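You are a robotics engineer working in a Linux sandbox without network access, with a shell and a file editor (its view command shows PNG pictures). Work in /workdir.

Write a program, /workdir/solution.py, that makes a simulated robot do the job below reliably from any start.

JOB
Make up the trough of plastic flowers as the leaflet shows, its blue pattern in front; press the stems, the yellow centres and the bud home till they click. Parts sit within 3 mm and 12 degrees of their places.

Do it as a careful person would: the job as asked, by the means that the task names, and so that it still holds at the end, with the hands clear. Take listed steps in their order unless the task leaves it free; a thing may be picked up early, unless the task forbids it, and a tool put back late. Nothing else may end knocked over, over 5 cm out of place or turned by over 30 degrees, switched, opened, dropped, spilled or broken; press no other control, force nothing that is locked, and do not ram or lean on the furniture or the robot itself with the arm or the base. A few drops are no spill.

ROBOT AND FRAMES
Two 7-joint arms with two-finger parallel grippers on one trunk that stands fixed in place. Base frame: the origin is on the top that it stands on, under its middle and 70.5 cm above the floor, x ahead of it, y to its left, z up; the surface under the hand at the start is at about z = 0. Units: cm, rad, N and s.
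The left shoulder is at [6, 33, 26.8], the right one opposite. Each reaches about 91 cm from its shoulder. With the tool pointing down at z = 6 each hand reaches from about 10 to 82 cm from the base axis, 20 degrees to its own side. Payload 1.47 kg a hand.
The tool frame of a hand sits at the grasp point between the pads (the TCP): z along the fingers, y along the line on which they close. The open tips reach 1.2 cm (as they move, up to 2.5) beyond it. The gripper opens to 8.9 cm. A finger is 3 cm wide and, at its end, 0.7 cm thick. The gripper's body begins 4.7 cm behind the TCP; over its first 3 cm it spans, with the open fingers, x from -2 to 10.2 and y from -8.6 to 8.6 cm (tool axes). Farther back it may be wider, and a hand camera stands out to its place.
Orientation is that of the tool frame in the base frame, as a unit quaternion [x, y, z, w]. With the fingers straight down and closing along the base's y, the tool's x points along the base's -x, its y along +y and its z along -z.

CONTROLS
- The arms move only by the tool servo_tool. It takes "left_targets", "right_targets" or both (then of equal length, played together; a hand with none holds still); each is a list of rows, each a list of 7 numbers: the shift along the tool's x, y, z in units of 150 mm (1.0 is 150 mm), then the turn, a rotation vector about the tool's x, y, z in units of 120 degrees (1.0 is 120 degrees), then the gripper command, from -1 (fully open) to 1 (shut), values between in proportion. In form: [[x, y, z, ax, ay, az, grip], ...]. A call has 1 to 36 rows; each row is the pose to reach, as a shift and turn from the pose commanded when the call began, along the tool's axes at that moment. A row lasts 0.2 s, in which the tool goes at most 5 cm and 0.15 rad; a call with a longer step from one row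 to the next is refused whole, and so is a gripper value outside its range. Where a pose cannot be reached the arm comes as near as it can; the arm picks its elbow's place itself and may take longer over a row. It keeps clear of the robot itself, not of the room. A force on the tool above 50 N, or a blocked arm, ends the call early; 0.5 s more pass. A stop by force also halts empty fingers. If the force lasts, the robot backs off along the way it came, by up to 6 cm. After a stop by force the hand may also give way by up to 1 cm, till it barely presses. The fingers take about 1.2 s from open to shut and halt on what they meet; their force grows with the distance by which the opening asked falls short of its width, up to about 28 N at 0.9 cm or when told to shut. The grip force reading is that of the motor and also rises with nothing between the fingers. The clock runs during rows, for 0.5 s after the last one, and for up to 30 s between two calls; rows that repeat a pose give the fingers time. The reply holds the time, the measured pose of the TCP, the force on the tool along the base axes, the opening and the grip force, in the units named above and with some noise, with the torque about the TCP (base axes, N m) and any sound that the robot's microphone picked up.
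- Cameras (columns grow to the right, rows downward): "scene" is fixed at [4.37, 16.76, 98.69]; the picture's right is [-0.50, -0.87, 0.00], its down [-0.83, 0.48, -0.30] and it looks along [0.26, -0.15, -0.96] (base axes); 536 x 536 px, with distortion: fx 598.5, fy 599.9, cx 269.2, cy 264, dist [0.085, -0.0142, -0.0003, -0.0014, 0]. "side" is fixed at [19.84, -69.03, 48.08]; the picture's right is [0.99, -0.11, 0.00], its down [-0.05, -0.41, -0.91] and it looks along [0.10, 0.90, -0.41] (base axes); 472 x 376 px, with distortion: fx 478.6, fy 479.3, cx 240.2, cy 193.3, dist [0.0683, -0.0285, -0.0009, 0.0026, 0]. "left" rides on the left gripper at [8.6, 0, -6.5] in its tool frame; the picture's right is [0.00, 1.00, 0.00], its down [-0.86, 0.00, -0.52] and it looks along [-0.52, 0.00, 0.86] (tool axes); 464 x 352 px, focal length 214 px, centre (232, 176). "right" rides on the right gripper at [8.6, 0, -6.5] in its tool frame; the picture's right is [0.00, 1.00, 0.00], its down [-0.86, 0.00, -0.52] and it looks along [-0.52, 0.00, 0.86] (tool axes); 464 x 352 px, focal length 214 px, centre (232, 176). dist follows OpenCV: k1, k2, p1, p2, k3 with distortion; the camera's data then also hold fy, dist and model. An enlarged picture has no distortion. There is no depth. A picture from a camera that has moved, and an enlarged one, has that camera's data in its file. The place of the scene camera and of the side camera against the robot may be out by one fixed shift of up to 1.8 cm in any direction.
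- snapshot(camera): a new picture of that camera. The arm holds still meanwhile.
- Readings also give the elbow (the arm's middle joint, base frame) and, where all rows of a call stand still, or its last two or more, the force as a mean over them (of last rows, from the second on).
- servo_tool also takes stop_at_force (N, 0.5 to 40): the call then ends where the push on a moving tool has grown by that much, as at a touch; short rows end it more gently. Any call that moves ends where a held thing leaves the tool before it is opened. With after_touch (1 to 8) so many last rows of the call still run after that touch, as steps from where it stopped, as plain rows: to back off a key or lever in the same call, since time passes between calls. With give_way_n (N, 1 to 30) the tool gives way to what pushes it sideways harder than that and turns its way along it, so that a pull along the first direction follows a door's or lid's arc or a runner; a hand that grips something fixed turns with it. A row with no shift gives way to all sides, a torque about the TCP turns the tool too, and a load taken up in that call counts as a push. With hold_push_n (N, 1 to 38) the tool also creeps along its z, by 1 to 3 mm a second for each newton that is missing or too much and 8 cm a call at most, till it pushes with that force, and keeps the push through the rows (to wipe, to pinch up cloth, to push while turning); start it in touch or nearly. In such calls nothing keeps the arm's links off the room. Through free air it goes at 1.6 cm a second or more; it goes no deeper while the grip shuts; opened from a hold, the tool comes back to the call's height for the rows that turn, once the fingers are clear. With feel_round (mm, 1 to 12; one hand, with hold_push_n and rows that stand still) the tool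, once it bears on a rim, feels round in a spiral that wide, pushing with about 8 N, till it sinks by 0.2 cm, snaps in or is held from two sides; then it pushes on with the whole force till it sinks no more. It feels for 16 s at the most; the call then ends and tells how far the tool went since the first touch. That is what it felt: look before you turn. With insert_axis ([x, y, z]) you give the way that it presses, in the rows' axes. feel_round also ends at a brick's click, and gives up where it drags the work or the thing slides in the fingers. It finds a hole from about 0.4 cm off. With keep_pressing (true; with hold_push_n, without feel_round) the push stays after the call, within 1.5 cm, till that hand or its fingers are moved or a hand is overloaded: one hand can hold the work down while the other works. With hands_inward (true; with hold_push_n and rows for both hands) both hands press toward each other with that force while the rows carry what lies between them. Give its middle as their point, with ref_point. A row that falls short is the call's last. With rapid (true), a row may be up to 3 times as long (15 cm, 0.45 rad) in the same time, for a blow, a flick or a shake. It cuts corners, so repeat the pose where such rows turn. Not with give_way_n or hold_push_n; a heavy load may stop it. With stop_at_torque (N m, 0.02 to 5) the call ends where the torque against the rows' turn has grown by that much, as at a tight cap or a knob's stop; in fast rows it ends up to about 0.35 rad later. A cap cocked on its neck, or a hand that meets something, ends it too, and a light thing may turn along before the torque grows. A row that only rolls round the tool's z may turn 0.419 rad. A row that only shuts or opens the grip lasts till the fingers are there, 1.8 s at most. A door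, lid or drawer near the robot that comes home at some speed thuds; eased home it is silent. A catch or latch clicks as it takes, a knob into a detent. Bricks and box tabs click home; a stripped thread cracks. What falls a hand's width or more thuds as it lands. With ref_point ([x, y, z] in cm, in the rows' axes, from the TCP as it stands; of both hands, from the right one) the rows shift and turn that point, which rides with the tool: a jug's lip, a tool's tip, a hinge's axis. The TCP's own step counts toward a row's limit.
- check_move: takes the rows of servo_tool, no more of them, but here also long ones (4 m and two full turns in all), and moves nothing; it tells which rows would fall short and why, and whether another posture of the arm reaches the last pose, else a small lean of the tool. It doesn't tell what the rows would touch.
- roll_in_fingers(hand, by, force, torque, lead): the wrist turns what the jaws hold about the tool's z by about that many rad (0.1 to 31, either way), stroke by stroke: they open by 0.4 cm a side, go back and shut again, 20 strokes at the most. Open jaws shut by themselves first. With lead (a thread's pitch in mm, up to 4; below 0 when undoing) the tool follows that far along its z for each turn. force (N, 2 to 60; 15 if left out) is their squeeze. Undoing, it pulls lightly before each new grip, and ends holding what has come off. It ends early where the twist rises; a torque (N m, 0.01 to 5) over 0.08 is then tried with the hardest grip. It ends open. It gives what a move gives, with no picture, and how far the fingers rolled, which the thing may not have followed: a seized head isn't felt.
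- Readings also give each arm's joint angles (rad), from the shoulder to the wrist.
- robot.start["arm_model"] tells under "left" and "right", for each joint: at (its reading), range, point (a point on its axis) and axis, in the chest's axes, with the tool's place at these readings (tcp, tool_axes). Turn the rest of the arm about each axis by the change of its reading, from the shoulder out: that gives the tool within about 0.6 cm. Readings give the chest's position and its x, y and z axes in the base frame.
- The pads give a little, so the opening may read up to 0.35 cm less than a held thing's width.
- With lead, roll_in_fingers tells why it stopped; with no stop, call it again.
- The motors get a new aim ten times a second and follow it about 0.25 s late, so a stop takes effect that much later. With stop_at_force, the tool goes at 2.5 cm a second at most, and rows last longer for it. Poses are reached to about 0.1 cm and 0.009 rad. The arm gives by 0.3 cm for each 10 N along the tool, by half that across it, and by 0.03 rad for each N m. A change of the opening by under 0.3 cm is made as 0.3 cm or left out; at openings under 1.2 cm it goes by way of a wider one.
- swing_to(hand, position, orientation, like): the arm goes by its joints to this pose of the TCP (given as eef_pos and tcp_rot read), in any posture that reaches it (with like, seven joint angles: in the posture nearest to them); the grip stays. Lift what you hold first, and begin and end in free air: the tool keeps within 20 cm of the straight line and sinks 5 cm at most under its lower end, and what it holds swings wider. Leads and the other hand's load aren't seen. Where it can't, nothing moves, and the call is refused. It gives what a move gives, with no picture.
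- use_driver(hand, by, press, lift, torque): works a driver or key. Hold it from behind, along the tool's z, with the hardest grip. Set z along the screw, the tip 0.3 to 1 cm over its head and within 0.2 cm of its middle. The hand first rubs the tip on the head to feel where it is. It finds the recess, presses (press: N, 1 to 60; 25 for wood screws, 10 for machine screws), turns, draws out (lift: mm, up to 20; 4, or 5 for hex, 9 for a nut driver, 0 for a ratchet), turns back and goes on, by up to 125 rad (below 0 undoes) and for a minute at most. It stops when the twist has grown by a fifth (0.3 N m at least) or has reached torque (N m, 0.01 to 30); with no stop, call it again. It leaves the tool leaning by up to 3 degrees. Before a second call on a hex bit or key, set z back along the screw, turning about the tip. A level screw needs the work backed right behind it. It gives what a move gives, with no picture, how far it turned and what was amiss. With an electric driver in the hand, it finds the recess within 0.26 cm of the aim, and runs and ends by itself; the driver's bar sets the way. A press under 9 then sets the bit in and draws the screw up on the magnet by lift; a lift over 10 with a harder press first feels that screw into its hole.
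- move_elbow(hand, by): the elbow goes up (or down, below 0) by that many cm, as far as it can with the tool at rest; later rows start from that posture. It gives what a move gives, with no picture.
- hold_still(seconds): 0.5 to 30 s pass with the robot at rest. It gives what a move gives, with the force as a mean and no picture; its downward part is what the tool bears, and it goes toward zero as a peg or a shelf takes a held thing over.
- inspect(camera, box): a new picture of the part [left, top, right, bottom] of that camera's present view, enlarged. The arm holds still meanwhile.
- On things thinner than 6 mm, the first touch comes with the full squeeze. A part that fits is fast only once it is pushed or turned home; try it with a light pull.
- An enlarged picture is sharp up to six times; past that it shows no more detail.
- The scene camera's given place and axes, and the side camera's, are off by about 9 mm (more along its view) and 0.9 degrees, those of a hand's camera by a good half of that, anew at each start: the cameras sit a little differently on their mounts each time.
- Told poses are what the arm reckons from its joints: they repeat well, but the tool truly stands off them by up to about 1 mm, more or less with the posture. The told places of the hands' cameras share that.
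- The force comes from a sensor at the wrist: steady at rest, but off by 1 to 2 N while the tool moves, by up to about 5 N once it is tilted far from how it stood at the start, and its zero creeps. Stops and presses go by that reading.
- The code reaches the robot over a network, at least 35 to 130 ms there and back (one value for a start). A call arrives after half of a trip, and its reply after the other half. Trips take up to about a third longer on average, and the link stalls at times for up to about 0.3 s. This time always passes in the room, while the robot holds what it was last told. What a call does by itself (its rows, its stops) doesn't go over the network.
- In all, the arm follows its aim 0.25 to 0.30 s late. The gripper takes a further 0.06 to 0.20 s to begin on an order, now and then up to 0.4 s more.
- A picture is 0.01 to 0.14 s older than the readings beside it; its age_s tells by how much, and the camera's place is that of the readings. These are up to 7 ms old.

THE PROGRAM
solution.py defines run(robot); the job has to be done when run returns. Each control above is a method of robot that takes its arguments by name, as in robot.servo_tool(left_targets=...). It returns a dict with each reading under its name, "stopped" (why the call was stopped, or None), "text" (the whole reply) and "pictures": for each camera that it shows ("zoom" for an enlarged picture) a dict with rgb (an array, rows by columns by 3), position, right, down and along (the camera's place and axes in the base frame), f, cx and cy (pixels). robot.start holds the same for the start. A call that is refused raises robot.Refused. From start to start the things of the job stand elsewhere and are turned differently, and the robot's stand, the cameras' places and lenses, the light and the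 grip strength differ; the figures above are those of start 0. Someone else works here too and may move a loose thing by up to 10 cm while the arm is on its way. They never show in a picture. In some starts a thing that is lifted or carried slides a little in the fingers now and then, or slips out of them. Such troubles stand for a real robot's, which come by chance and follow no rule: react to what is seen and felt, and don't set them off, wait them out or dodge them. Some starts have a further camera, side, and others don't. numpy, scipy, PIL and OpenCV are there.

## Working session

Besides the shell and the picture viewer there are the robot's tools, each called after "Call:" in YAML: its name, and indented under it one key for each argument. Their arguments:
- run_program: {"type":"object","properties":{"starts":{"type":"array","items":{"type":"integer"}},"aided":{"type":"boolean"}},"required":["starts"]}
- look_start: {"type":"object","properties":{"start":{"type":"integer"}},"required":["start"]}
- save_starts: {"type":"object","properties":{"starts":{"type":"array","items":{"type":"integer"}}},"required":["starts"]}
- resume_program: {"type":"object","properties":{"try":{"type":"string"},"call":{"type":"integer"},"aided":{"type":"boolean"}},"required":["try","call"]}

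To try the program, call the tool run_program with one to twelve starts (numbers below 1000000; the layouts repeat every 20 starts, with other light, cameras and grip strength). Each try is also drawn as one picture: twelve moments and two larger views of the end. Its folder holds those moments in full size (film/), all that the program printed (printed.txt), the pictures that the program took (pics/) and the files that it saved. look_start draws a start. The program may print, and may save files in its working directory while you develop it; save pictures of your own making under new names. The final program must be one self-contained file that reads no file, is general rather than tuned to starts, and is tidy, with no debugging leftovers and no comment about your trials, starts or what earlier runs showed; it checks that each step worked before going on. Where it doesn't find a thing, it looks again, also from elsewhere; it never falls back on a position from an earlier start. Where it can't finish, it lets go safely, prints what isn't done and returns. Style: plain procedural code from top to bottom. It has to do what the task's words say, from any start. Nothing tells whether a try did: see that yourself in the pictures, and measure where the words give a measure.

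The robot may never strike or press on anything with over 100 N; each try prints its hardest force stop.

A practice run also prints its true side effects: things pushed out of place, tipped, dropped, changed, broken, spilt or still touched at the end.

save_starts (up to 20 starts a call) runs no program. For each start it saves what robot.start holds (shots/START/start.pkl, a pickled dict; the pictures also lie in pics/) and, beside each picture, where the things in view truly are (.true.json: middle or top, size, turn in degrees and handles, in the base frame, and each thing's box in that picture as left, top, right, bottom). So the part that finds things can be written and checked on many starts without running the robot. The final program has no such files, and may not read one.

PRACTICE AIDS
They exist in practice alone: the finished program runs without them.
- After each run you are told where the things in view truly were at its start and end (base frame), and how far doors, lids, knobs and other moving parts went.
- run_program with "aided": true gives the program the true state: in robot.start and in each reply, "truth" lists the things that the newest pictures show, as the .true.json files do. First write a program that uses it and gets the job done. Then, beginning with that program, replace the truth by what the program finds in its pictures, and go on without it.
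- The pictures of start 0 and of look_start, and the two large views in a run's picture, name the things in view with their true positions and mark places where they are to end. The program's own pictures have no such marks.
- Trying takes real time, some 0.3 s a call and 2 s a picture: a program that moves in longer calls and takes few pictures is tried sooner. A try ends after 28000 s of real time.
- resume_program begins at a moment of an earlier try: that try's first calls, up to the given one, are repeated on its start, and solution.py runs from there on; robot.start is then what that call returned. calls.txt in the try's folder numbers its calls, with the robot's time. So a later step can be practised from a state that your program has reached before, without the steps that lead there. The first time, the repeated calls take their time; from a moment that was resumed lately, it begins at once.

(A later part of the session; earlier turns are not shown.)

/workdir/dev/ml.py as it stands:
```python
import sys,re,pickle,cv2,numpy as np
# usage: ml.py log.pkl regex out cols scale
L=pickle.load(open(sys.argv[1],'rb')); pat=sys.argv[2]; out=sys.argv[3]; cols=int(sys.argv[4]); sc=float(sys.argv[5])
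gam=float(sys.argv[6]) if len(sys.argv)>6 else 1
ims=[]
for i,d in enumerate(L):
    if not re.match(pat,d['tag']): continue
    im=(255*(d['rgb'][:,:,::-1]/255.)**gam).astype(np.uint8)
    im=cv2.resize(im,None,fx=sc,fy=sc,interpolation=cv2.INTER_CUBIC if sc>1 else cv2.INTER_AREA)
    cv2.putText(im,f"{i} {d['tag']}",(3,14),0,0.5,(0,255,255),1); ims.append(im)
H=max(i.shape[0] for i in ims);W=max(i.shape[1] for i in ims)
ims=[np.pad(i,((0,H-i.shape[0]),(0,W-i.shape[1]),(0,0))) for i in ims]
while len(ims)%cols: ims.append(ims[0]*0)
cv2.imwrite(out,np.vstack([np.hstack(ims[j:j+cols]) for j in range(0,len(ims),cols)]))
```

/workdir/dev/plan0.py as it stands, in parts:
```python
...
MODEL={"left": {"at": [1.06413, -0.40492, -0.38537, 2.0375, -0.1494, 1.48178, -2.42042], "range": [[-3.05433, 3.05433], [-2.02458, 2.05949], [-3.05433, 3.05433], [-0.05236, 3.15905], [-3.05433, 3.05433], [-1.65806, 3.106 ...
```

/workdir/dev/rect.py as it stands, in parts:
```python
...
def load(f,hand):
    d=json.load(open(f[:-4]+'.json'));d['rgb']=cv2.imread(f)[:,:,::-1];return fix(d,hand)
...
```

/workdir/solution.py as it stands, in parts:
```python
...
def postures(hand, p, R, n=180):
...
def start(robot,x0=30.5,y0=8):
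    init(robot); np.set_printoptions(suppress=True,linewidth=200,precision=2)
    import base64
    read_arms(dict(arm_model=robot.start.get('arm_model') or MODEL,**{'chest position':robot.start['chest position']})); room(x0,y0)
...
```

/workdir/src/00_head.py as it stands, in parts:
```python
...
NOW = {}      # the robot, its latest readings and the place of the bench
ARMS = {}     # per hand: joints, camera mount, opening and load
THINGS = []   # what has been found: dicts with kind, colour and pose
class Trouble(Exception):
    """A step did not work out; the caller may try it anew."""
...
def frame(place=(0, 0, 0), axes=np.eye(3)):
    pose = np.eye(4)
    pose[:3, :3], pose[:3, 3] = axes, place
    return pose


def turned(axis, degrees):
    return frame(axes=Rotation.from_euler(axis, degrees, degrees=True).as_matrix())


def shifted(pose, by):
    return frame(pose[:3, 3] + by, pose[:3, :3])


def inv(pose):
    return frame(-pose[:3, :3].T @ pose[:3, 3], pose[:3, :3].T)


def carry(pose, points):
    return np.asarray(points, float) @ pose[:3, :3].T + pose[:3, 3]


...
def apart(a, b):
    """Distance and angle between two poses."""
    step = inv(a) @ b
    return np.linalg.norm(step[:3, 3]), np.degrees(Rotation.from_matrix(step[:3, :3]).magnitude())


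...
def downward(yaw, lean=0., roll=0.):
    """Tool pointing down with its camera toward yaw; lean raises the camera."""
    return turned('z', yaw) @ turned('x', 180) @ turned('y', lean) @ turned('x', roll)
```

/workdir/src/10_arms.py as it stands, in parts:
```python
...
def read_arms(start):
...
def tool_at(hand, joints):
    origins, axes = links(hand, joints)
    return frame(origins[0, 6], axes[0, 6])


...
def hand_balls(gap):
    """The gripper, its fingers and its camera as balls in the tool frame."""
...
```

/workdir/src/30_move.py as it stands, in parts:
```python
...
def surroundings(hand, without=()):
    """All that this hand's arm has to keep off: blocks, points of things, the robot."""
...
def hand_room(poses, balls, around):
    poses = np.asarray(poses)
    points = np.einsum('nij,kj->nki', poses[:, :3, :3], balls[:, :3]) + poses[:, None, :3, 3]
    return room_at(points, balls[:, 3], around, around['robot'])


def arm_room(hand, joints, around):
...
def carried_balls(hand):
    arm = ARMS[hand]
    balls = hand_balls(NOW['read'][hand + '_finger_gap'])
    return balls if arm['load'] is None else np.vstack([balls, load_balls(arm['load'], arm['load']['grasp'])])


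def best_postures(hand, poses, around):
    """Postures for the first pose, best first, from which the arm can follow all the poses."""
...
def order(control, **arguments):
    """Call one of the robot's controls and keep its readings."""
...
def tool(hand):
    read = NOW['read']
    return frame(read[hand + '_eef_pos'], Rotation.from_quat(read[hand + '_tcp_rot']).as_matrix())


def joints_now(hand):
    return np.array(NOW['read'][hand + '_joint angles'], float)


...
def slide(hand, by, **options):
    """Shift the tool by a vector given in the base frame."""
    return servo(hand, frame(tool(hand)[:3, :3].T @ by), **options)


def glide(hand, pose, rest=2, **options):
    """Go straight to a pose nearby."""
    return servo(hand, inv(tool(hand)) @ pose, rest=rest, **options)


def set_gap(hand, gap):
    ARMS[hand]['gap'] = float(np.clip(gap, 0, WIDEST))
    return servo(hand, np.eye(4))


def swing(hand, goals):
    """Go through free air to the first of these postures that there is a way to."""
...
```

```bash
cd /workdir; cat > dev/shapes0.py <<'E'
def cyl(r,z0,z1,r1=None):
    r1=r if r1 is None else r1
    return np.array([[(r+(r1-r)*f)*np.cos(a),(r+(r1-r)*f)*np.sin(a),z0+(z1-z0)*f] for f in np.linspace(0,1,int(np.hypot(z1-z0,r1-r)/0.4)+2) for a in np.linspace(0,6.28,int(max(r,r1)*15)+4)])
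def boxc(x,y,z):
    P=np.mgrid[-x:x:int(x*4+2)*1j,-y:y:int(y*4+2)*1j,0:z:int(z*2+2)*1j].reshape(3,-1).T
    return P[(abs(P[:,0])>x-1e-6)|(abs(P[:,1])>y-1e-6)|(P[:,2]>z-1e-6)]
SHAPES={k:dict(cloud=v) for k,v in dict(trough=boxc(10.75,4.1,6.8),rack=boxc(9.5,2,3),leaf=boxc(3.6,1.1,1.7),calyx=cyl(.7,0,1.2,1.55),large=cyl(1,0,2.3,3),small=cyl(1,0,1.9,2.05),centre=cyl(.8,0,2),long=cyl(.45,0,17.8),medium=cyl(.45,0,14.8),short=cyl(.45,0,11.8),bud=np.vstack([cyl(.45,0,16),cyl(1,15.7,19)])).items()}
E
cat > dev/x.py <<'E'
import pickle,time
LOG=[]
CAL={'left':[-0.137,0.599,-0.192],'right':[-0.548,0.447,0.88]}
def begin(robot,bench=(30.5,8)):
    np.set_printoptions(suppress=True,linewidth=200,precision=2)
    NOW.update(robot=robot,read=robot.start,bench=np.array(bench,float))
    st=dict(robot.start); 
    if 'arm_model' not in st: st['arm_model']=MODEL
    read_arms(st)
def add(kind,p,yaw=0,**k):
    THINGS.append(dict(kind=kind,pose=frame(p)@turned('z',yaw),**k)); return THINGS[-1]
def goto(hand,pose,then=()):
    ar=surroundings(hand)
    r=hand_room([pose],carried_balls(hand),ar)[0]
    if r<0.6: raise Trouble(f'hand room {r:.1f}')
    Q,c=best_postures(hand,[pose,*then],ar)
    swing(hand,Q); return True
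def attempt(f,*a,**k):
    try: return f(*a,**k)
    except Trouble as e: print('FAIL',str(e)[:200])
LENS=frame([8.63,0,-6.52])@turned('y',-31.15)@turned('z',90)
def keep(tag,pic,hand):
    d=dict(pic);d['tag']=tag;d['hand']=hand;d['read']={k:v for k,v in NOW['read'].items() if k not in('pictures','text','truth','arm_model')};LOG.append(d)
def dump(): pickle.dump(LOG,open('log.pkl','wb'))
def still(t=0.5): return order('hold_still',seconds=t)
def shot(tag,hand,P,half):
    q=carry(inv(tool(hand)@shifted(LENS,CAL[hand])),P);u=q[:2]/q[2]*213.5+[232,176]
    h=min(213.5*half/q[2],175);w=h*464/352;u=np.clip(u,[w,h],[464-w,352-h])
    keep(tag,order('inspect',camera=hand,box=[int(u[0]-w),int(u[1]-h),int(u[0]+w),int(u[1]+h)])['pictures']['zoom'],hand)
def full(tag,hand): keep(tag,order('snapshot',camera=hand)['pictures'][hand],hand)
def watch(hand,P,dist,yaw,lean,up=0.):
    R=downward(yaw,lean);a=np.radians(31.2+up)
    return goto(hand,shifted(R,np.array(P)-carry(R,[8.6,0,-6.5]+dist*np.array([-np.sin(a),0,np.cos(a)]))))
def brief(tag,hand):
    r=NOW['read'];extra=[l for l in r['text'].split('\n') if l and not l.startswith(('left_','right_','chest','time','left joints','right joints','stopped in'))]
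    print(tag,round(r['time'],1),np.array(r[hand+'_eef_pos']),'F',np.array(r[hand+'_contact_force']),'gap',round(r[hand+'_finger_gap'],2),r[hand+'_grasp_force'],(r['stopped'] or '')[:40],extra or '')
def start0(inserted=False):
    T={}
    T['trough']=add('trough',[30.5,8,.8],-90);add('rack',[44,8,.8],90)
    for k,y,ty in(('long',5.5,8),('short',10.5,15.5),('medium',15.5,.5)): T[k]=add(k,[30.7,ty-.2,4.5] if inserted else [44,y,.8])
    T['bud']=add('bud',[44,.5,.8])
    for n,k,p,y in(('leaf0','leaf',[26.8,32,.8],-34),('leaf1','leaf',[33.5,30.5,.8],-90),('leaf','leaf',[42.5,30.5,.8],-90),('calyx','calyx',[17.7,18.4,0],-109),('calyx1','calyx',[38.6,14.6,.8],44),('calyx2','calyx',[44.1,20.6,.8],-63),('largered','large',[19.7,-15.1,.8],63),('large','large',[33.5,-14.8,.8],-90),('largeorange','large',[43.4,-17.5,.8],9),('smallred','small',[17.5,-5.8,.2],0),('small','small',[36.1,-8.1,.8],-5),('smallorange','small',[44.3,-4.6,.8],23),('centre','centre',[21.8,5.3,.8],0)): T[n]=add(k,p,y)
    return T
E
grep '^MODEL' dev/plan0.py >> dev/x.py
cat > dev/t7.py <<'E'
def run(robot):
    begin(robot); T=start0(); L='left'; Rr='right'
    obs=shifted(downward(90,90),[30,-14,20]); park=shifted(downward(45,0),[30,-35,35])
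    try:
        for yaw,lean,p in((90,40,[30,14,42]),(90,10,[30,27,52]),(45,45,[22,22,45])):
            if attempt(goto,L,shifted(downward(yaw+180,-lean),p)): still(); full('trolley',L)
        for name,P,yaw,gap,half in (('leaf',[42.5,30.5,1.4],270,4,4),('calyx',[17.7,18.4,0.6],0,5,2.2),('centre',[21.8,5.3,1.6],270,4.5,1.8),('large',[33.5,-14.8,2],0,7.5,3.8),('small',[36.1,-8.1,1.8],0,5.5,2.7)):
            goto(Rr,park if name in('large','small') else obs)
            set_gap(L,8.9); n=0
            for y,l in ((0,30),(270,30),(315,-10),(45,-10),(270,-15),(0,-20),(90,-15),(225,-10)):
                if n<5 and attempt(watch,L,P,19,y,l,up=-8): still(); shot(name+'_table',L,P,half); n+=1
            z0={'calyx':0}.get(name,0.8)
            G=shifted(downward(yaw),[P[0]+.03,P[1]-.04,z0+0.25+2.45]); H=shifted(G,[0,0,7])
            set_gap(L,gap)
            if not attempt(goto,L,H,[G]): continue
            for k in range(4): glide(L,shifted(G,[0,0,3])); print('   err',tool(L)[:3,3]-G[:3,3]-[0,0,3],round(apart(tool(L),G)[1],2))
            slide(L,[0,0,-3],pace=0.3,stop_at_force=4); brief(name+' down',L); shot(name+'_pre',L,G[:3,3]-[0,0,2],half)
            for g in np.arange(gap-0.6,0.5,-0.35):
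                set_gap(L,g)
                r=NOW['read']; print('   ',round(g,2),r['left_finger_gap'],r['left_grasp_force'],r['left_contact_force'])
                if r['left_finger_gap']>g+0.6: break
            glide(L,H); brief(name+' up',L); shot(name+'_own',L,H[:3,3]-[0,0,2],half)
            ARMS[L]['load']=T[name]; T[name]['grasp']=inv(G)@T[name]['pose']
            if name in('large','small'): goto(L,shifted(downward(0),[30,10,32])); goto(Rr,obs)
            for y,l in((270,0),(315,0),(0,0),(45,0),(270,50)):
                R=downward(y,l)
                if attempt(goto,L,shifted(R,[30,0,30]-2*R[:3,2])): still(); shot(name+'_side',Rr,[30,0,30],half)
            shot(name+'_own',L,carry(tool(L),[0,0,2]),half)
            if name in('large','small'): goto(L,shifted(downward(0),[30,10,32])); goto(Rr,park)
            goto(L,H,[G]); glide(L,shifted(G,[0,0,1])); slide(L,[0,0,-1],pace=0.2,stop_at_force=3); set_gap(L,gap); ARMS[L]['load']=None; brief(name+' back',L); glide(L,H)
    finally: dump()
E
cat > dev/mkx.sh <<'E'
#!/bin/bash
cd /workdir; cat src/00_head.py src/10_arms.py dev/shapes0.py src/30_move.py dev/x.py dev/$1.py > solution.py
E
chmod +x dev/mkx.sh; dev/mkx.sh t7; time python dev/dry.py | grep -v '^   ' | cut -c1-150
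```

```text
Traceback (most recent call last):
  File "/workdir/dev/dry.py", line 30, in <module>
    os.chdir('/tmp'); G['run'](Mock())
                      ~~~~~~~~^^^^^^^^
  File "solution.py", line 475, in run
    if attempt(goto,L,shifted(downward(yaw+180,-lean),p)): still(); full('trolley',L)
       ~~~~~~~^^^^^^^^^^^^^^^^^^^^^^^^^^^^^^^^^^^^^^^^^^^
  File "solution.py", line 444, in attempt
    try: return f(*a,**k)
                ~^^^^^^^^
  File "solution.py", line 442, in goto
    swing(hand,Q); return True
    ~~~~~^^^^^^^^
  File "solution.py", line 419, in swing
    reply = order('swing_to', hand=hand, position=pose[:3, 3].tolist(), like=joints.tolist(),
  File "solution.py", line 361, in order
    reply = getattr(NOW['robot'], control)(**arguments)
  File "/workdir/dev/dry.py", line 14, in swing_to
    s.put(hand,np.array(position),Rot.from_quat(orientation).as_matrix(),np.array(like)); s.r['time']+=3; return s.r
    ~~~~~^^^^^^^^^^^^^^^^^^^^^^^^^^^^^^^^^^^^^^^^^^^^^^^^^^^^^^^^^^^^^^^^^^^^^^^^^^^^^^^
  File "/workdir/dev/dry.py", line 9, in put
    Q=G['postures'](h,p,R,1440)
TypeError: postures() takes from 2 to 3 positional arguments but 4 were given

real	0m0.442s
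user	0m0.517s
sys	0m0.048s
```

```bash
cd /workdir; sed -i "s/Q=G\['postures'\](h,p,R,1440)/Q=G['postures'](h,G['frame'](p,R),1440)/" dev/dry.py; time python dev/dry.py | grep -v '^   ' | cut -c1-150
```

```text
FAIL there is no free way for the left arm
FAIL hand room -1.3
FAIL hand room -4.0
FAIL hand room -1.2
FAIL there is no free way for the left arm
FAIL hand room -2.3
FAIL hand room 0.3
FAIL there is no free way for the left arm
FAIL there is no free way for the left arm
calyx down 66.9 [17.73 18.36  2.7 ] F [0. 0. 0.] gap 5.0 0.1  
calyx up 76.8 [17.73 18.36  9.7 ] F [0. 0. 0.] gap 0.55 0.1  
calyx back 110.3 [17.73 18.36  2.7 ] F [0. 0. 0.] gap 5.0 0.1  
FAIL hand room -3.6
centre down 150.5 [21.83  5.26  3.5 ] F [0. 0. 0.] gap 4.5 0.1  
centre up 159.0 [21.83  5.26 10.5 ] F [0. 0. 0.] gap 0.75 0.1  
centre back 180.5 [21.83  5.26  3.5 ] F [0. 0. 0.] gap 4.5 0.1  
large down 217.5 [ 33.53 -14.84   3.5 ] F [0. 0. 0.] gap 7.5 0.1  
large up 232.3 [ 33.53 -14.84  10.5 ] F [0. 0. 0.] gap 0.6 0.1  
large back 265.8 [ 33.53 -14.84   3.5 ] F [0. 0. 0.] gap 7.5 0.1  
FAIL hand room -1.0
FAIL hand room -2.1
small down 311.8 [36.13 -8.14  3.5 ] F [0. 0. 0.] gap 5.5 0.1  
small up 322.4 [36.13 -8.14 10.5 ] F [0. 0. 0.] gap 0.7 0.1  
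small back 355.9 [36.13 -8.14  3.5 ] F [0. 0. 0.] gap 5.5 0.1  
real	0m5.634s
user	0m5.753s
sys	0m0.081s
```

```bash
cd /workdir; cat > dev/q.py <<'E'
import pickle,sys
exec(open('solution.py').read())
class R: start=pickle.load(open('shots/0/start.pkl','rb'))
begin(R);T=start0()
NOW['read']=dict(NOW['read']);NOW['read']['right_joint angles']=[0,-0.8,0,1,0,1.8,0];NOW['read']['left_joint angles']=[0.5,-0.8,0,1,0,1.8,0]
for h in HANDS:
    P=tool_at(h,joints_now(h));NOW['read'][h+'_eef_pos']=P[:3,3]
for name in('leaf','leaf1','leaf0'):
  t=T[name]
  for h in HANDS:
    ar=surroundings(h,[t]);out=[]
    for flip in(0,180):
      for lean in(-45,-30,-15,0,15,30,45):
        G=t['pose']@frame([0,0,.25])@downward(flip,lean)@frame([np.sign(lean)*1.3,0,-2.45])
        Q=postures(h,G,120);hr=hand_room([shifted(G,[0,0,2])],hand_balls(3),ar)[0]
        out.append(f"{lean}:{hr:.1f}/{arm_room(h,Q,ar).max() if len(Q) else -9:.1f}")
      out.append('|')
    print(name,h,*out)
E
python dev/q.py
```

```text
leaf left -45:-1.2/-2.7 -30:1.2/2.2 -15:2.2/3.9 0:0.3/1.4 15:-1.9/-4.3 30:-3.8/-5.3 45:-4.0/-5.3 | -45:-4.0/-5.3 -30:-3.8/-5.3 -15:-2.3/-4.3 0:-2.3/1.5 15:-2.3/3.9 30:0.4/2.2 45:0.6/-2.7 |
leaf right -45:-1.2/-2.7 -30:1.2/0.9 -15:2.2/5.6 0:0.3/-9.0 15:-1.9/-9.0 30:-3.8/-9.0 45:-4.0/-9.0 | -45:-4.0/-9.0 -30:-3.8/-9.0 -15:-2.3/-9.0 0:-2.3/-9.0 15:-2.3/5.6 30:0.4/1.2 45:0.6/-2.7 |
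leaf1 left -45:-1.9/2.6 -30:-1.8/5.0 -15:1.0/5.6 0:0.3/0.8 15:-1.9/-4.3 30:-3.8/-5.3 45:-4.0/-5.3 | -45:-4.0/-5.3 -30:-3.8/-5.3 -15:-2.3/-4.3 0:-2.3/0.8 15:-2.3/5.6 30:0.4/5.0 45:-0.1/2.6 |
leaf1 right -45:-1.9/2.6 -30:-1.8/7.0 -15:1.0/5.6 0:0.3/1.5 15:-1.9/-9.0 30:-3.8/-9.0 45:-4.0/-9.0 | -45:-4.0/-9.0 -30:-3.8/-9.0 -15:-2.3/-9.0 0:-2.3/1.5 15:-2.3/5.6 30:0.4/6.4 45:-0.1/2.6 |
leaf0 left -45:1.0/3.0 -30:0.9/2.4 -15:-0.1/2.6 0:-0.4/0.0 15:-1.5/-3.2 30:-3.6/-4.8 45:-4.0/-2.5 | -45:-4.0/-2.5 -30:-3.6/-4.8 -15:-2.0/-3.2 0:-2.0/0.0 15:-1.1/2.6 30:0.7/2.3 45:1.9/3.0 |
leaf0 right -45:1.0/2.0 -30:0.9/3.0 -15:-0.1/2.6 0:-0.4/0.0 15:-1.5/-3.2 30:-3.6/-9.0 45:-4.0/-9.0 | -45:-4.0/-9.0 -30:-3.6/-9.0 -15:-2.0/-3.2 0:-2.0/0.0 15:-1.1/2.6 30:0.7/3.2 45:1.9/1.8 |
```

```bash
cd /workdir; python - <<'E'
s=open('dev/t7.py').read()
s=s.replace("; H=shifted(G,[0,0,7])","\n            if name=='leaf': G=frame([P[0]+.03,P[1]-.04,z0+.45])@downward(270,-15)@frame([-0.6,0,-2.45])\n            H=shifted(G,[0,0,7])")
s=s.replace("(90,40,[30,14,42]),(90,10,[30,27,52]),(45,45,[22,22,45])","(90,40,[30,14,42]),(90,10,[30,24,50]),(45,25,[22,22,45]),(120,25,[45,20,45])")
s=s.replace("for y,l in ((0,30),(270,30),(315,-10),(45,-10),(270,-15),(0,-20),(90,-15),(225,-10)):","for y,l in ((0,30),(270,30),(315,-10),(45,-10),(270,-15),(0,-20),(90,-15),(225,-10),(90,35),(135,25),(240,-10)):")
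open('dev/t7.py','w').write(s)
E
dev/mkx.sh t7; python dev/dry.py | grep -v '^   ' | cut -c1-150
```

```text
FAIL hand room -1.3
FAIL hand room -4.0
FAIL hand room -1.2
FAIL there is no free way for the left arm
FAIL hand room -2.3
FAIL hand room -1.0
FAIL there is no free way for the left arm
leaf down 47.7 [42.53 30.41  3.77] F [0. 0. 0.] gap 4.0 0.1  
leaf up 55.5 [42.53 30.41 10.77] F [0. 0. 0.] gap 0.6 0.1  
leaf back 89.0 [42.53 30.41  3.77] F [0. 0. 0.] gap 4.0 0.1  
FAIL there is no free way for the left arm
FAIL there is no free way for the left arm
calyx down 132.0 [17.73 18.36  2.7 ] F [0. 0. 0.] gap 5.0 0.1  
calyx up 141.9 [17.73 18.36  9.7 ] F [0. 0. 0.] gap 0.55 0.1  
calyx back 175.4 [17.73 18.36  2.7 ] F [0. 0. 0.] gap 5.0 0.1  
FAIL hand room -3.6
centre down 215.6 [21.83  5.26  3.5 ] F [0. 0. 0.] gap 4.5 0.1  
centre up 224.1 [21.83  5.26 10.5 ] F [0. 0. 0.] gap 0.75 0.1  
centre back 245.6 [21.83  5.26  3.5 ] F [0. 0. 0.] gap 4.5 0.1  
large down 282.6 [ 33.53 -14.84   3.5 ] F [0. 0. 0.] gap 7.5 0.1  
large up 297.4 [ 33.53 -14.84  10.5 ] F [0. 0. 0.] gap 0.6 0.1  
large back 330.9 [ 33.53 -14.84   3.5 ] F [0. 0. 0.] gap 7.5 0.1  
FAIL hand room -1.0
FAIL hand room -2.1
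small down 376.9 [36.13 -8.14  3.5 ] F [0. 0. 0.] gap 5.5 0.1  
small up 387.5 [36.13 -8.14 10.5 ] F [0. 0. 0.] gap 0.7 0.1  
small back 421.0 [36.13 -8.14  3.5 ] F [0. 0. 0.] gap 5.5 0.1  
```

Call:
run_program:
  starts: [0]
  aided: true

```text
start 0: the program ran to its end; ended at 451 s after 311 calls; force stops 0; side effects: none; picture: runs/014_start0/film.png
truly, at the start (base frame, cm): white flower trough middle [30.5, 8.0, 4.2], turned -90.0 degrees; leaf pair middle [26.8, 32.0, 1.7], turned -34.0 degrees; green calyx middle [17.7, 18.4, 0.6], turned -109.0 degrees; large red petal cup middle [19.7, -15.1, 2.0], turned 63.0 degrees; small red petal cup middle [17.5, -5.8, 1.1], turned -162.0 degrees; leaf pair middle [33.5, 30.5, 1.7], turned -90.0 degrees; green calyx middle [38.6, 14.6, 1.4], turned 44.0 degrees; large pink petal cup middle [33.5, -14.8, 2.0], turned -90.0 degrees; small pink petal cup middle [36.1, -8.1, 1.8], turned -5.0 degrees; leaf pair middle [42.5, 30.5, 1.7], turned -90.0 degrees; green calyx middle [44.1, 20.6, 1.4], turned -63.0 degrees; large orange petal cup middle [43.4, -17.5, 2.0], turned 9.0 degrees; small orange petal cup middle [44.3, -4.6, 1.8], turned 23.0 degrees; short green stem middle [44.0, 10.5, 6.7], turned 0.0 degrees; yellow flower centre middle [16.3, 27.9, 0.8], turned -163.0 degrees; long green stem middle [44.0, 5.5, 9.7], turned 0.0 degrees
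truly, at the end (base frame, cm): white flower trough middle [30.7, 8.0, 4.2], turned -89.0 degrees; leaf pair middle [26.8, 32.0, 1.7], turned -34.0 degrees; green calyx middle [17.6, 18.4, 0.6], turned -112.0 degrees; large red petal cup middle [19.7, -15.1, 2.0], turned 63.0 degrees; small red petal cup middle [17.4, -5.8, 1.1], turned -162.0 degrees; leaf pair middle [33.5, 30.5, 1.7], turned -90.0 degrees; green calyx middle [38.6, 14.6, 1.4], turned 44.0 degrees; large pink petal cup middle [33.4, -14.8, 2.0], turned -91.0 degrees; small pink petal cup middle [36.1, -8.0, 1.8], turned -5.0 degrees; leaf pair middle [38.6, 25.4, 1.7], turned -88.0 degrees; large orange petal cup middle [43.4, -17.5, 2.0], turned 9.0 degrees; small orange petal cup middle [44.3, -4.6, 1.8], turned 23.0 degrees; short green stem middle [44.0, 10.5, 6.7], turned 0.0 degrees; yellow flower centre middle [16.3, 27.9, 0.8], turned -163.0 degrees; long green stem middle [44.0, 5.5, 9.7], turned 0.0 degrees; yellow flower centre middle [17.2, 7.6, 0.8], turned 141.0 degrees
71 1.0 [-0.3, -2.2, 3.6]
    3.35 3.31 1.0 [-1.1, -0.6, 7.1]
    3.0 2.87 6.3 [-0.6, -2.3, 7.6]
    2.65 2.87 15.9 [-0.2, -2.8, 7.3]
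    2.3 2.87 15.1 [-0.4, -2.7, 7.2]
    1.95 2.87 27.5 [0.4, -1.0, 7.7]
calyx up 167.9 [17.68 18.42  9.54] F [-0.6 -0.1 -0.1] gap 2.87 27.4  
FAIL swing_to was refused: it found no way there; nothing moved
FAIL swing_to was refused: it found no way there; nothing moved
FAIL swing_to was refused: it found no way there; nothing moved
FAIL swing_to was refused: it found no way there; nothing moved
calyx back 183.3 [17.74 18.36  3.36] F [-0.4 -0.1  0.3] gap 4.99 0.0  
FAIL hand room -3.6
   err [-0.05  0.04 -0.03] 0.49
   err [ 0.04 -0.04 -0.02] 0.18
   err [ 0.04 -0.04 -0.02] 0.18
   err [-0.03  0.03  0.06] 0.18
centre down 224.3 [21.79  5.33  4.95] F [-1.   0.6  0.9] gap 4.47 0.1 stopped in row 8 (left hand): the force  
    3.9 3.89 0.0 [-0.2, -0.2, 0.1]
    3.55 3.48 0.0 [-0.2, -0.2, 0.1]
    3.2 3.19 0.1 [-0.2, -0.2, 0.1]
    2.85 2.81 0.0 [-0.2, -0.1, 0.1]
    2.5 2.49 0.0 [-0.2, -0.2, -0.1]
    2.15 2.09 0.1 [-0.1, 0.0, 0.1]
    1.8 1.8 0.1 [-0.2, -0.1, -0.1]
    1.45 1.39 0.1 [-0.2, -0.2, 0.1]
    1.1 1.07 0.1 [-0.4, -0.1, -0.1]
    0.75 0.64 0.0 [-0.3, -0.1, 0.0]
centre up 240.1 [21.9   5.28 10.45] F [-0.3 -0.1 -0.1] gap 0.64 0.1  
centre back 265.9 [21.87  5.26  4.72] F [-2.1 -0.8  0.9] gap 4.44 0.0  
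   err [ 0.04 -0.09 -0.03] 0.11
   err [-0.05 -0.03  0.09] 0.11
   err [-0.01  0.08 -0.02] 0.11
   err [ 0.06 -0.07 -0.01] 0.34
large down 310.1 [ 33.6  -14.83   3.51] F [ 0.1 -0.3  0.1] gap 7.48 0.1  
    6.9 6.87 0.1 [0.1, -0.2, 0.1]
    6.55 6.55 0.0 [0.1, -0.1, 0.3]
    6.2 6.15 0.1 [0.0, -0.3, 0.3]
    5.85 5.92 1.8 [0.2, -0.3, 0.4]
    5.5 5.83 6.7 [0.0, -0.1, 1.0]
    5.15 5.77 15.9 [-0.2, 0.2, 2.8]
large up 320.4 [ 33.55 -14.81  10.42] F [ 0.1 -0.1  0.1] gap 5.77 15.6  
large back 359.8 [ 33.54 -14.86   3.48] F [-0.1  0.   0.4] gap 7.45 0.0  
FAIL hand room -1.0
FAIL hand room -2.1
   err [-0.01  0.04 -0.07] 0.11
   err [-0.06 -0.04  0.03] 0.16
   err [ 0.02  0.04 -0.07] 0.26
   err [ 0.   -0.03  0.03] 0.32
small down 401.0 [36.08 -8.18  3.57] F [0.1 0.  0.5] gap 5.45 0.0  
    4.9 4.84 0.0 [0.0, -0.1, 0.4]
    4.55 4.55 0.0 [0.0, 0.0, 0.2]
    4.2 4.15 0.0 [0.0, 0.0, 0.3]
    3.85 3.97 1.8 [-0.1, 0.0, 0.4]
    3.5 3.89 7.9 [0.0, 0.1, 0.9]
    3.15 3.83 16.5 [-0.1, -0.1, 0.6]
small up 411.8 [36.16 -8.13 10.41] F [ 0.1 -0.1  0.2] gap 3.83 16.5  
small back 448.8 [36.09 -8.03  3.53] F [-0.1 -0.1  0.6] gap 5.51 0.1
```

```bash
cd /workdir; head -60 runs/014_start0/printed.txt | cut -c1-160; python dev/ml.py runs/014_start0/log.pkl '.*_(pre|own|side)' dev/v.png 6 0.68 0.8
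```

```text
FAIL hand room -1.3
FAIL hand room -4.0
FAIL hand room -1.2
FAIL there is no free way for the left arm
FAIL hand room -2.3
FAIL there is no free way for the left arm
FAIL hand room -1.0
FAIL there is no free way for the left arm
   err [ 0.   -0.02 -0.  ] 0.34
   err [ 0.01 -0.02  0.01] 0.43
   err [-0.04  0.03  0.02] 0.21
   err [-0.04  0.03  0.01] 0.21
leaf down 48.9 [42.57 30.4   3.78] F [-0.2 -0.2  0. ] gap 4.0 0.1  
    3.4 3.39 0.0 [-0.1, -0.1, -0.1]
    3.05 3.07 0.0 [-0.1, -0.2, -0.1]
    2.7 2.67 0.1 [-0.2, -0.2, -0.1]
    2.35 2.41 0.0 [-0.1, -0.2, -0.2]
    2.0 2.0 0.1 [-0.2, -0.2, -0.1]
    1.65 1.68 0.1 [-0.2, -0.3, -0.1]
    1.3 1.28 0.2 [-0.1, -0.2, -0.1]
    0.95 0.96 0.0 [-0.2, -0.2, -0.1]
    0.6 0.55 0.1 [-0.2, -0.2, -0.1]
leaf up 63.4 [42.47 30.43 10.79] F [ 0.  -0.5 -0.2] gap 0.55 0.0  
leaf back 101.8 [42.45 30.43  3.82] F [-0.2 -0.2 -0.2] gap 3.97 0.0  
FAIL there is no free way for the left arm
FAIL there is no free way for the left arm
FAIL swing_to was refused: it found no way there; nothing moved
FAIL swing_to was refused: it found no way there; nothing moved
   err [-0.02 -0.09  0.  ] 0.26
   err [0.05 0.01 0.01] 0.26
   err [0.04 0.02 0.  ] 0.6
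   err [0.   0.03 0.  ] 0.47
calyx down 156.9 [17.69 18.4   3.1 ] F [-1.   0.6  2.3] gap 4.99 0.1 stopped in row 11 (left hand): the force 
    4.4 4.41 0.8 [0.1, -1.5, 2.3]
    4.05 4.09 1.6 [0.4, -1.5, 4.7]
    3.7 3.71 1.0 [-0.3, -2.2, 3.6]
    3.35 3.31 1.0 [-1.1, -0.6, 7.1]
    3.0 2.87 6.3 [-0.6, -2.3, 7.6]
    2.65 2.87 15.9 [-0.2, -2.8, 7.3]
    2.3 2.87 15.1 [-0.4, -2.7, 7.2]
    1.95 2.87 27.5 [0.4, -1.0, 7.7]
calyx up 167.9 [17.68 18.42  9.54] F [-0.6 -0.1 -0.1] gap 2.87 27.4  
FAIL swing_to was refused: it found no way there; nothing moved
FAIL swing_to was refused: it found no way there; nothing moved
FAIL swing_to was refused: it found no way there; nothing moved
FAIL swing_to was refused: it found no way there; nothing moved
calyx back 183.3 [17.74 18.36  3.36] F [-0.4 -0.1  0.3] gap 4.99 0.0  
FAIL hand room -3.6
   err [-0.05  0.04 -0.03] 0.49
   err [ 0.04 -0.04 -0.02] 0.18
   err [ 0.04 -0.04 -0.02] 0.18
   err [-0.03  0.03  0.06] 0.18
centre down 224.3 [21.79  5.33  4.95] F [-1.   0.6  0.9] gap 4.47 0.1 stopped in row 8 (left hand): the force  
    3.9 3.89 0.0 [-0.2, -0.2, 0.1]
    3.55 3.48 0.0 [-0.2, -0.2, 0.1]
    3.2 3.19 0.1 [-0.2, -0.2, 0.1]
    2.85 2.81 0.0 [-0.2, -0.1, 0.1]
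    2.5 2.49 0.0 [-0.2, -0.2, -0.1]
    2.15 2.09 0.1 [-0.1, 0.0, 0.1]
    1.8 1.8 0.1 [-0.2, -0.1, -0.1]
```

View /workdir/dev/v.png

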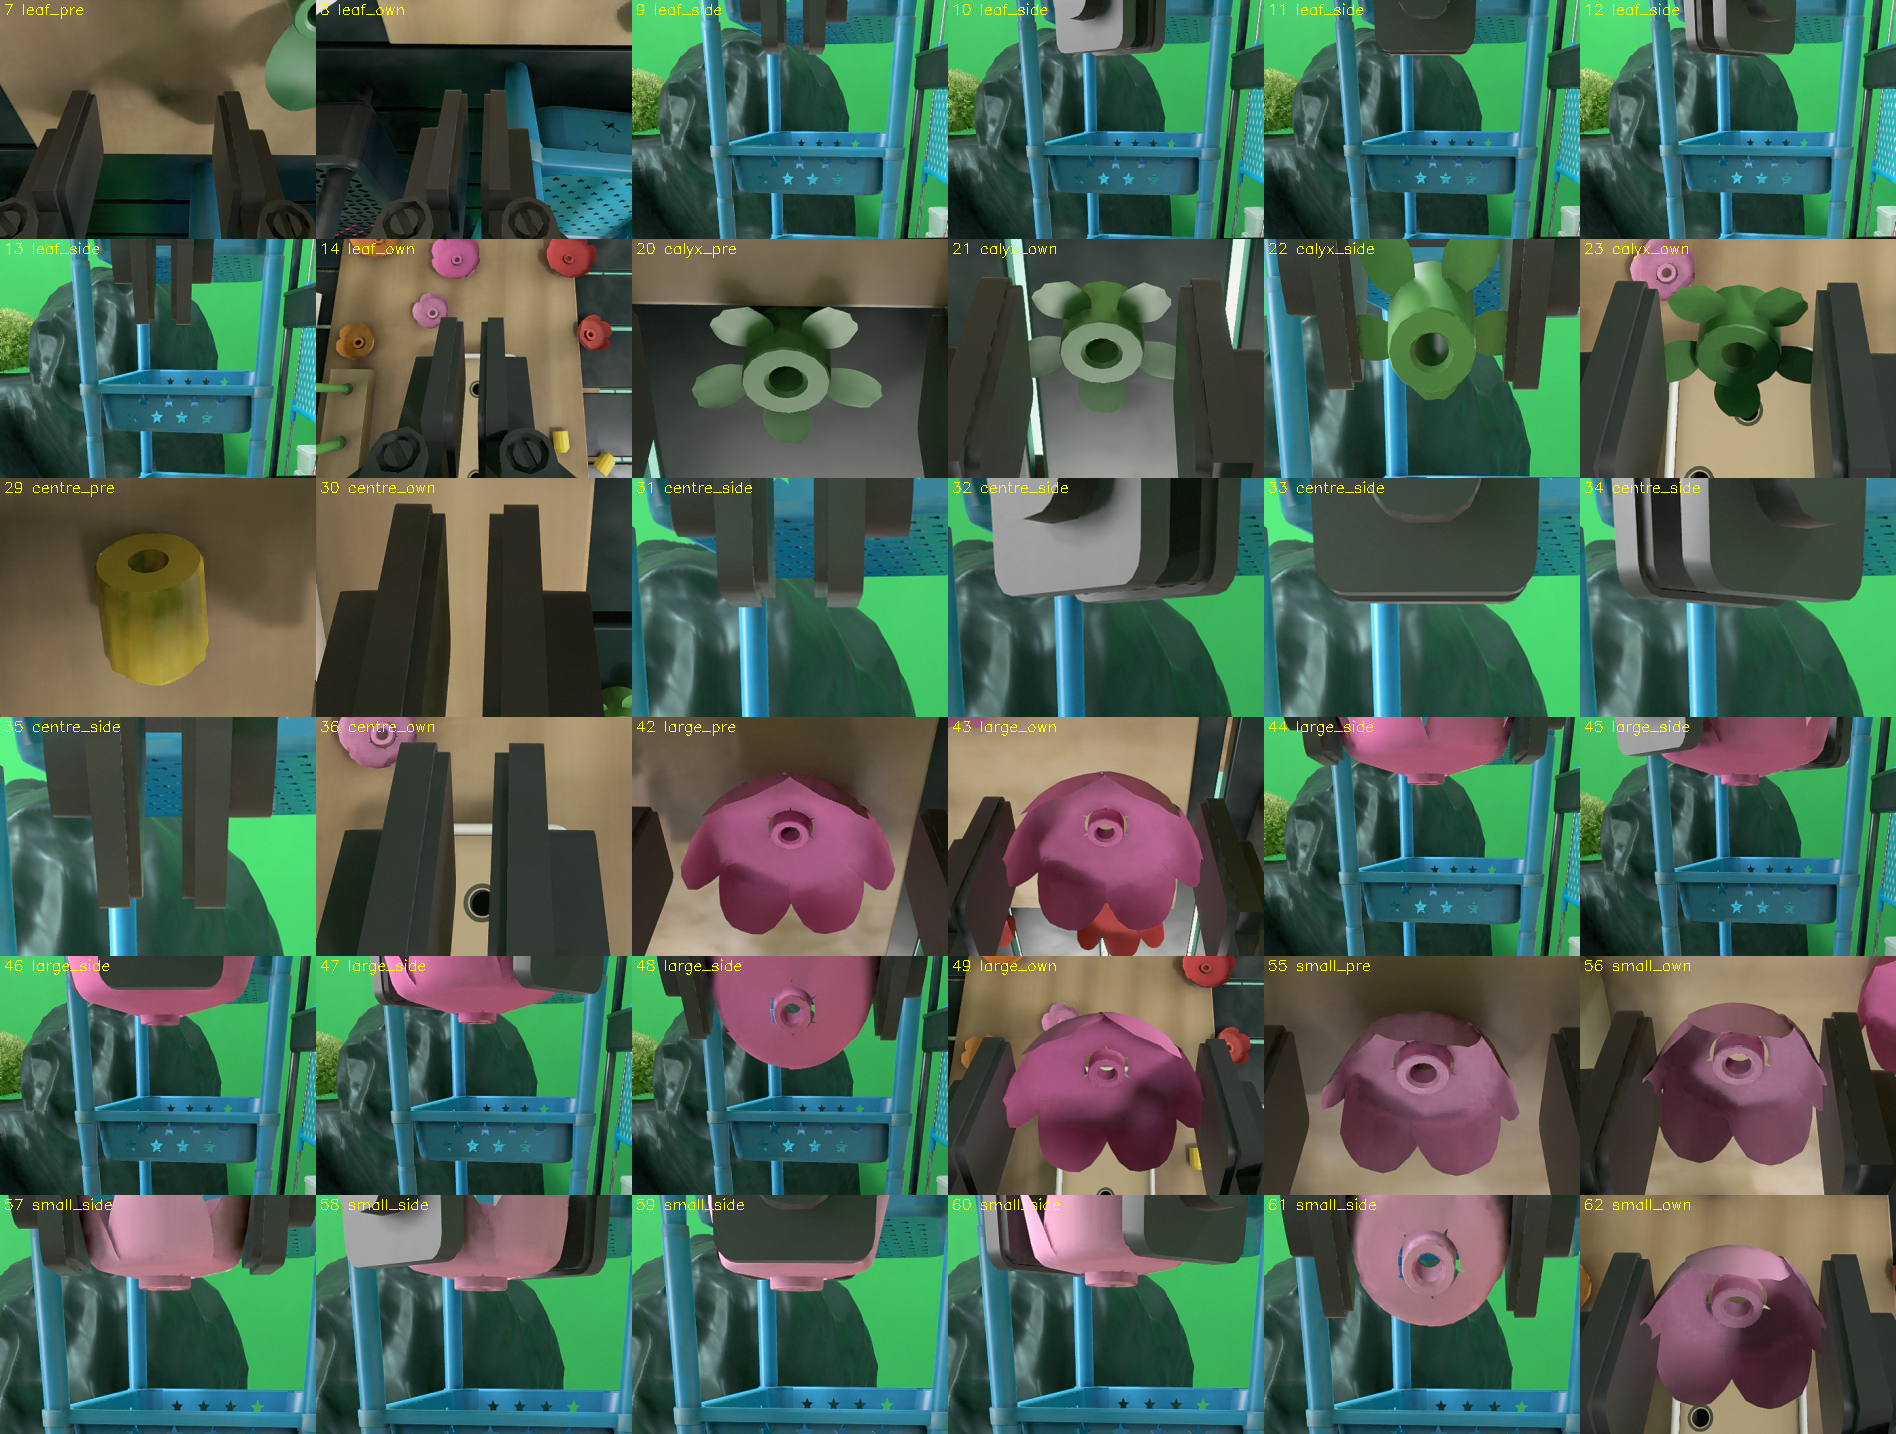

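```bash
cd /workdir; python dev/ml.py runs/014_start0/log.pkl '(.*_table|trolley)' dev/v.png 6 0.68 0.8; sed -n 1,30p runs/014_start0/calls.txt | cut -c1-200; grep -n -i refus runs/014_start0/calls.txt | cut -c1-300
```

```text
1 2.8 s swing_to
2 4.0 s hold_still
3 4.1 s snapshot
4 5.6 s swing_to
5 6.7 s hold_still
6 6.8 s snapshot
7 8.4 s swing_to
8 9.5 s hold_still
9 9.6 s snapshot
10 11.7 s swing_to
11 12.8 s hold_still
12 12.9 s snapshot
13 15.7 s swing_to
14 16.6 s servo_tool
15 19.8 s swing_to
16 22.5 s swing_to
17 25.1 s swing_to
18 26.2 s hold_still
19 26.4 s inspect
20 29.2 s swing_to
21 30.4 s swing_to
22 31.6 s hold_still
23 31.7 s inspect
24 36.0 s swing_to
25 37.1 s hold_still
26 37.2 s inspect
27 38.7 s servo_tool
28 40.6 s swing_to
29 42.1 s servo_tool
30 43.4 s servo_tool
```

View /workdir/dev/v.png

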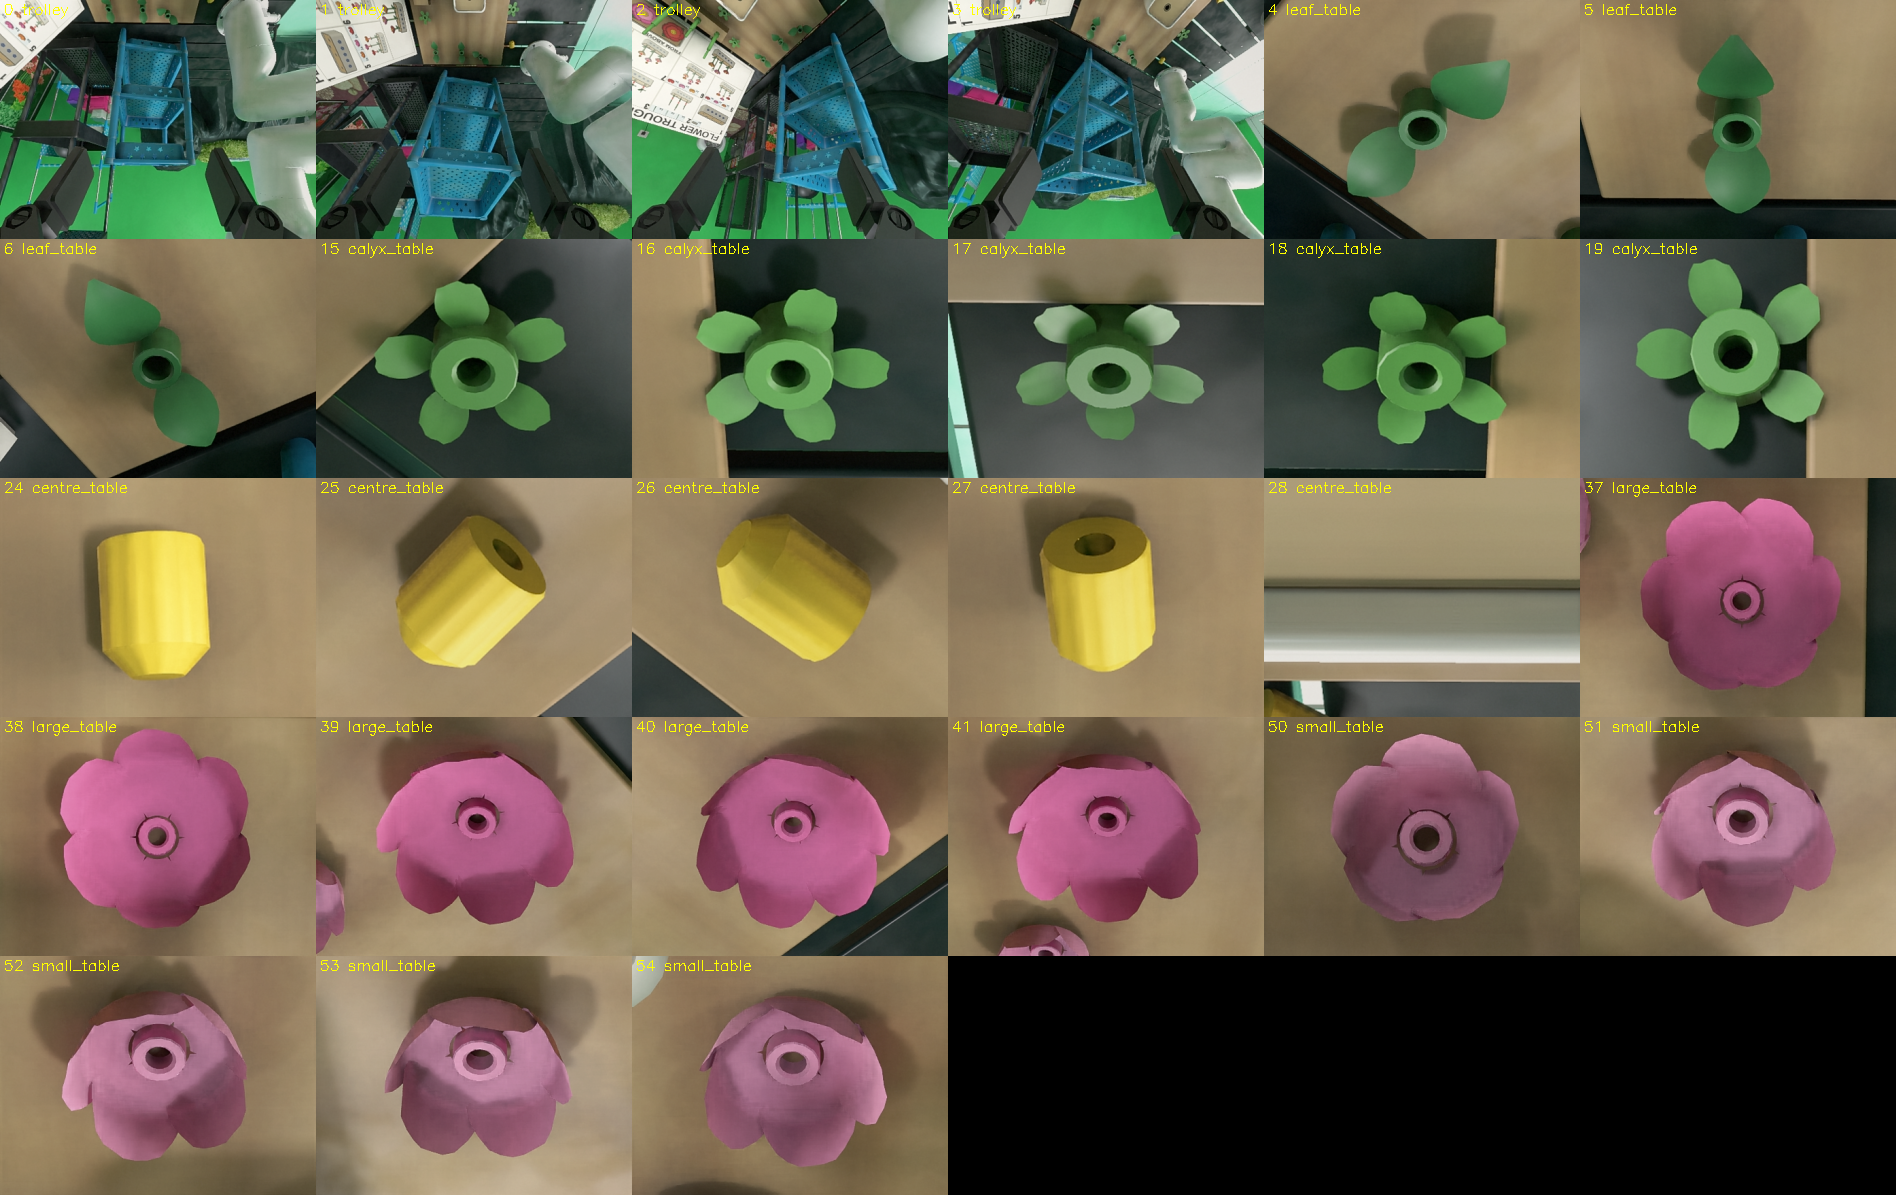

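```bash
cd /workdir; cat > dev/q.py <<'E'
import pickle,json,glob,sys,numpy as np,cv2
sys.path.insert(0,'dev')
from kin0 import projd
ims=[]
for i in range(20):
    s=pickle.load(open(f'shots/{i}/start.pkl','rb'))
    row=[]
    for c in('left','right'):
        im=s['pictures'][c]['rgb']; row.append(cv2.resize(im[:260,:,::-1],None,fx=0.5,fy=0.5,interpolation=cv2.INTER_AREA))
    ims.append(np.hstack(row))
cv2.imwrite('dev/v.png',np.vstack([np.hstack(ims[j:j+4]) for j in range(0,20,4)]))
for i in range(20):
    s=pickle.load(open(f'shots/{i}/start.pkl','rb'));out={}
    for c in('left','right'):
        im=s['pictures'][c]['rgb'];hsv=cv2.cvtColor(im.astype(np.float32)/255,cv2.COLOR_RGB2HSV)
        for t in json.load(open(f'shots/{i}/pics/000_{c}.true.json'))['things']:
            l,tp,r,b=t['box']
            if r-l<6 or b-tp<6: continue
            n=t['name'];k=[w for w in('calyx','leaf','large red','large pink','large orange','small red','small pink','small orange','yellow') if w in n]
            if not k: continue
            w,h=(r-l)//4,(b-tp)//4;P=hsv[tp+h:b-h,l+w:r-w].reshape(-1,3);P=P[P[:,2]>0.12]
            if len(P)<4: continue
            out[k[0]]=np.median(np.c_[(P[:,0]+100)%360-100,P[:,1:]*100],0).round().astype(int)
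        out['B'+c[0]]=0
        P=hsv.reshape(-1,3);P=P[(P[:,0]>20)&(P[:,0]<55)&(P[:,1]>0.2)&(P[:,2]>0.25)]
        out['B'+c[0]]=np.median(P*[1,100,100],0).round().astype(int) if len(P) else 0
    print(i,' '.join(f"{k.replace('large ','L').replace('small ','s')}:{','.join(map(str,np.ravel(v)))}" for k,v in sorted(out.items())))
E
python dev/q.py
```

```text
Traceback (most recent call last):
  File "/workdir/dev/q.py", line 17, in <module>
    l,tp,r,b=t['box']
             ~^^^^^^^
KeyError: 'box'
```

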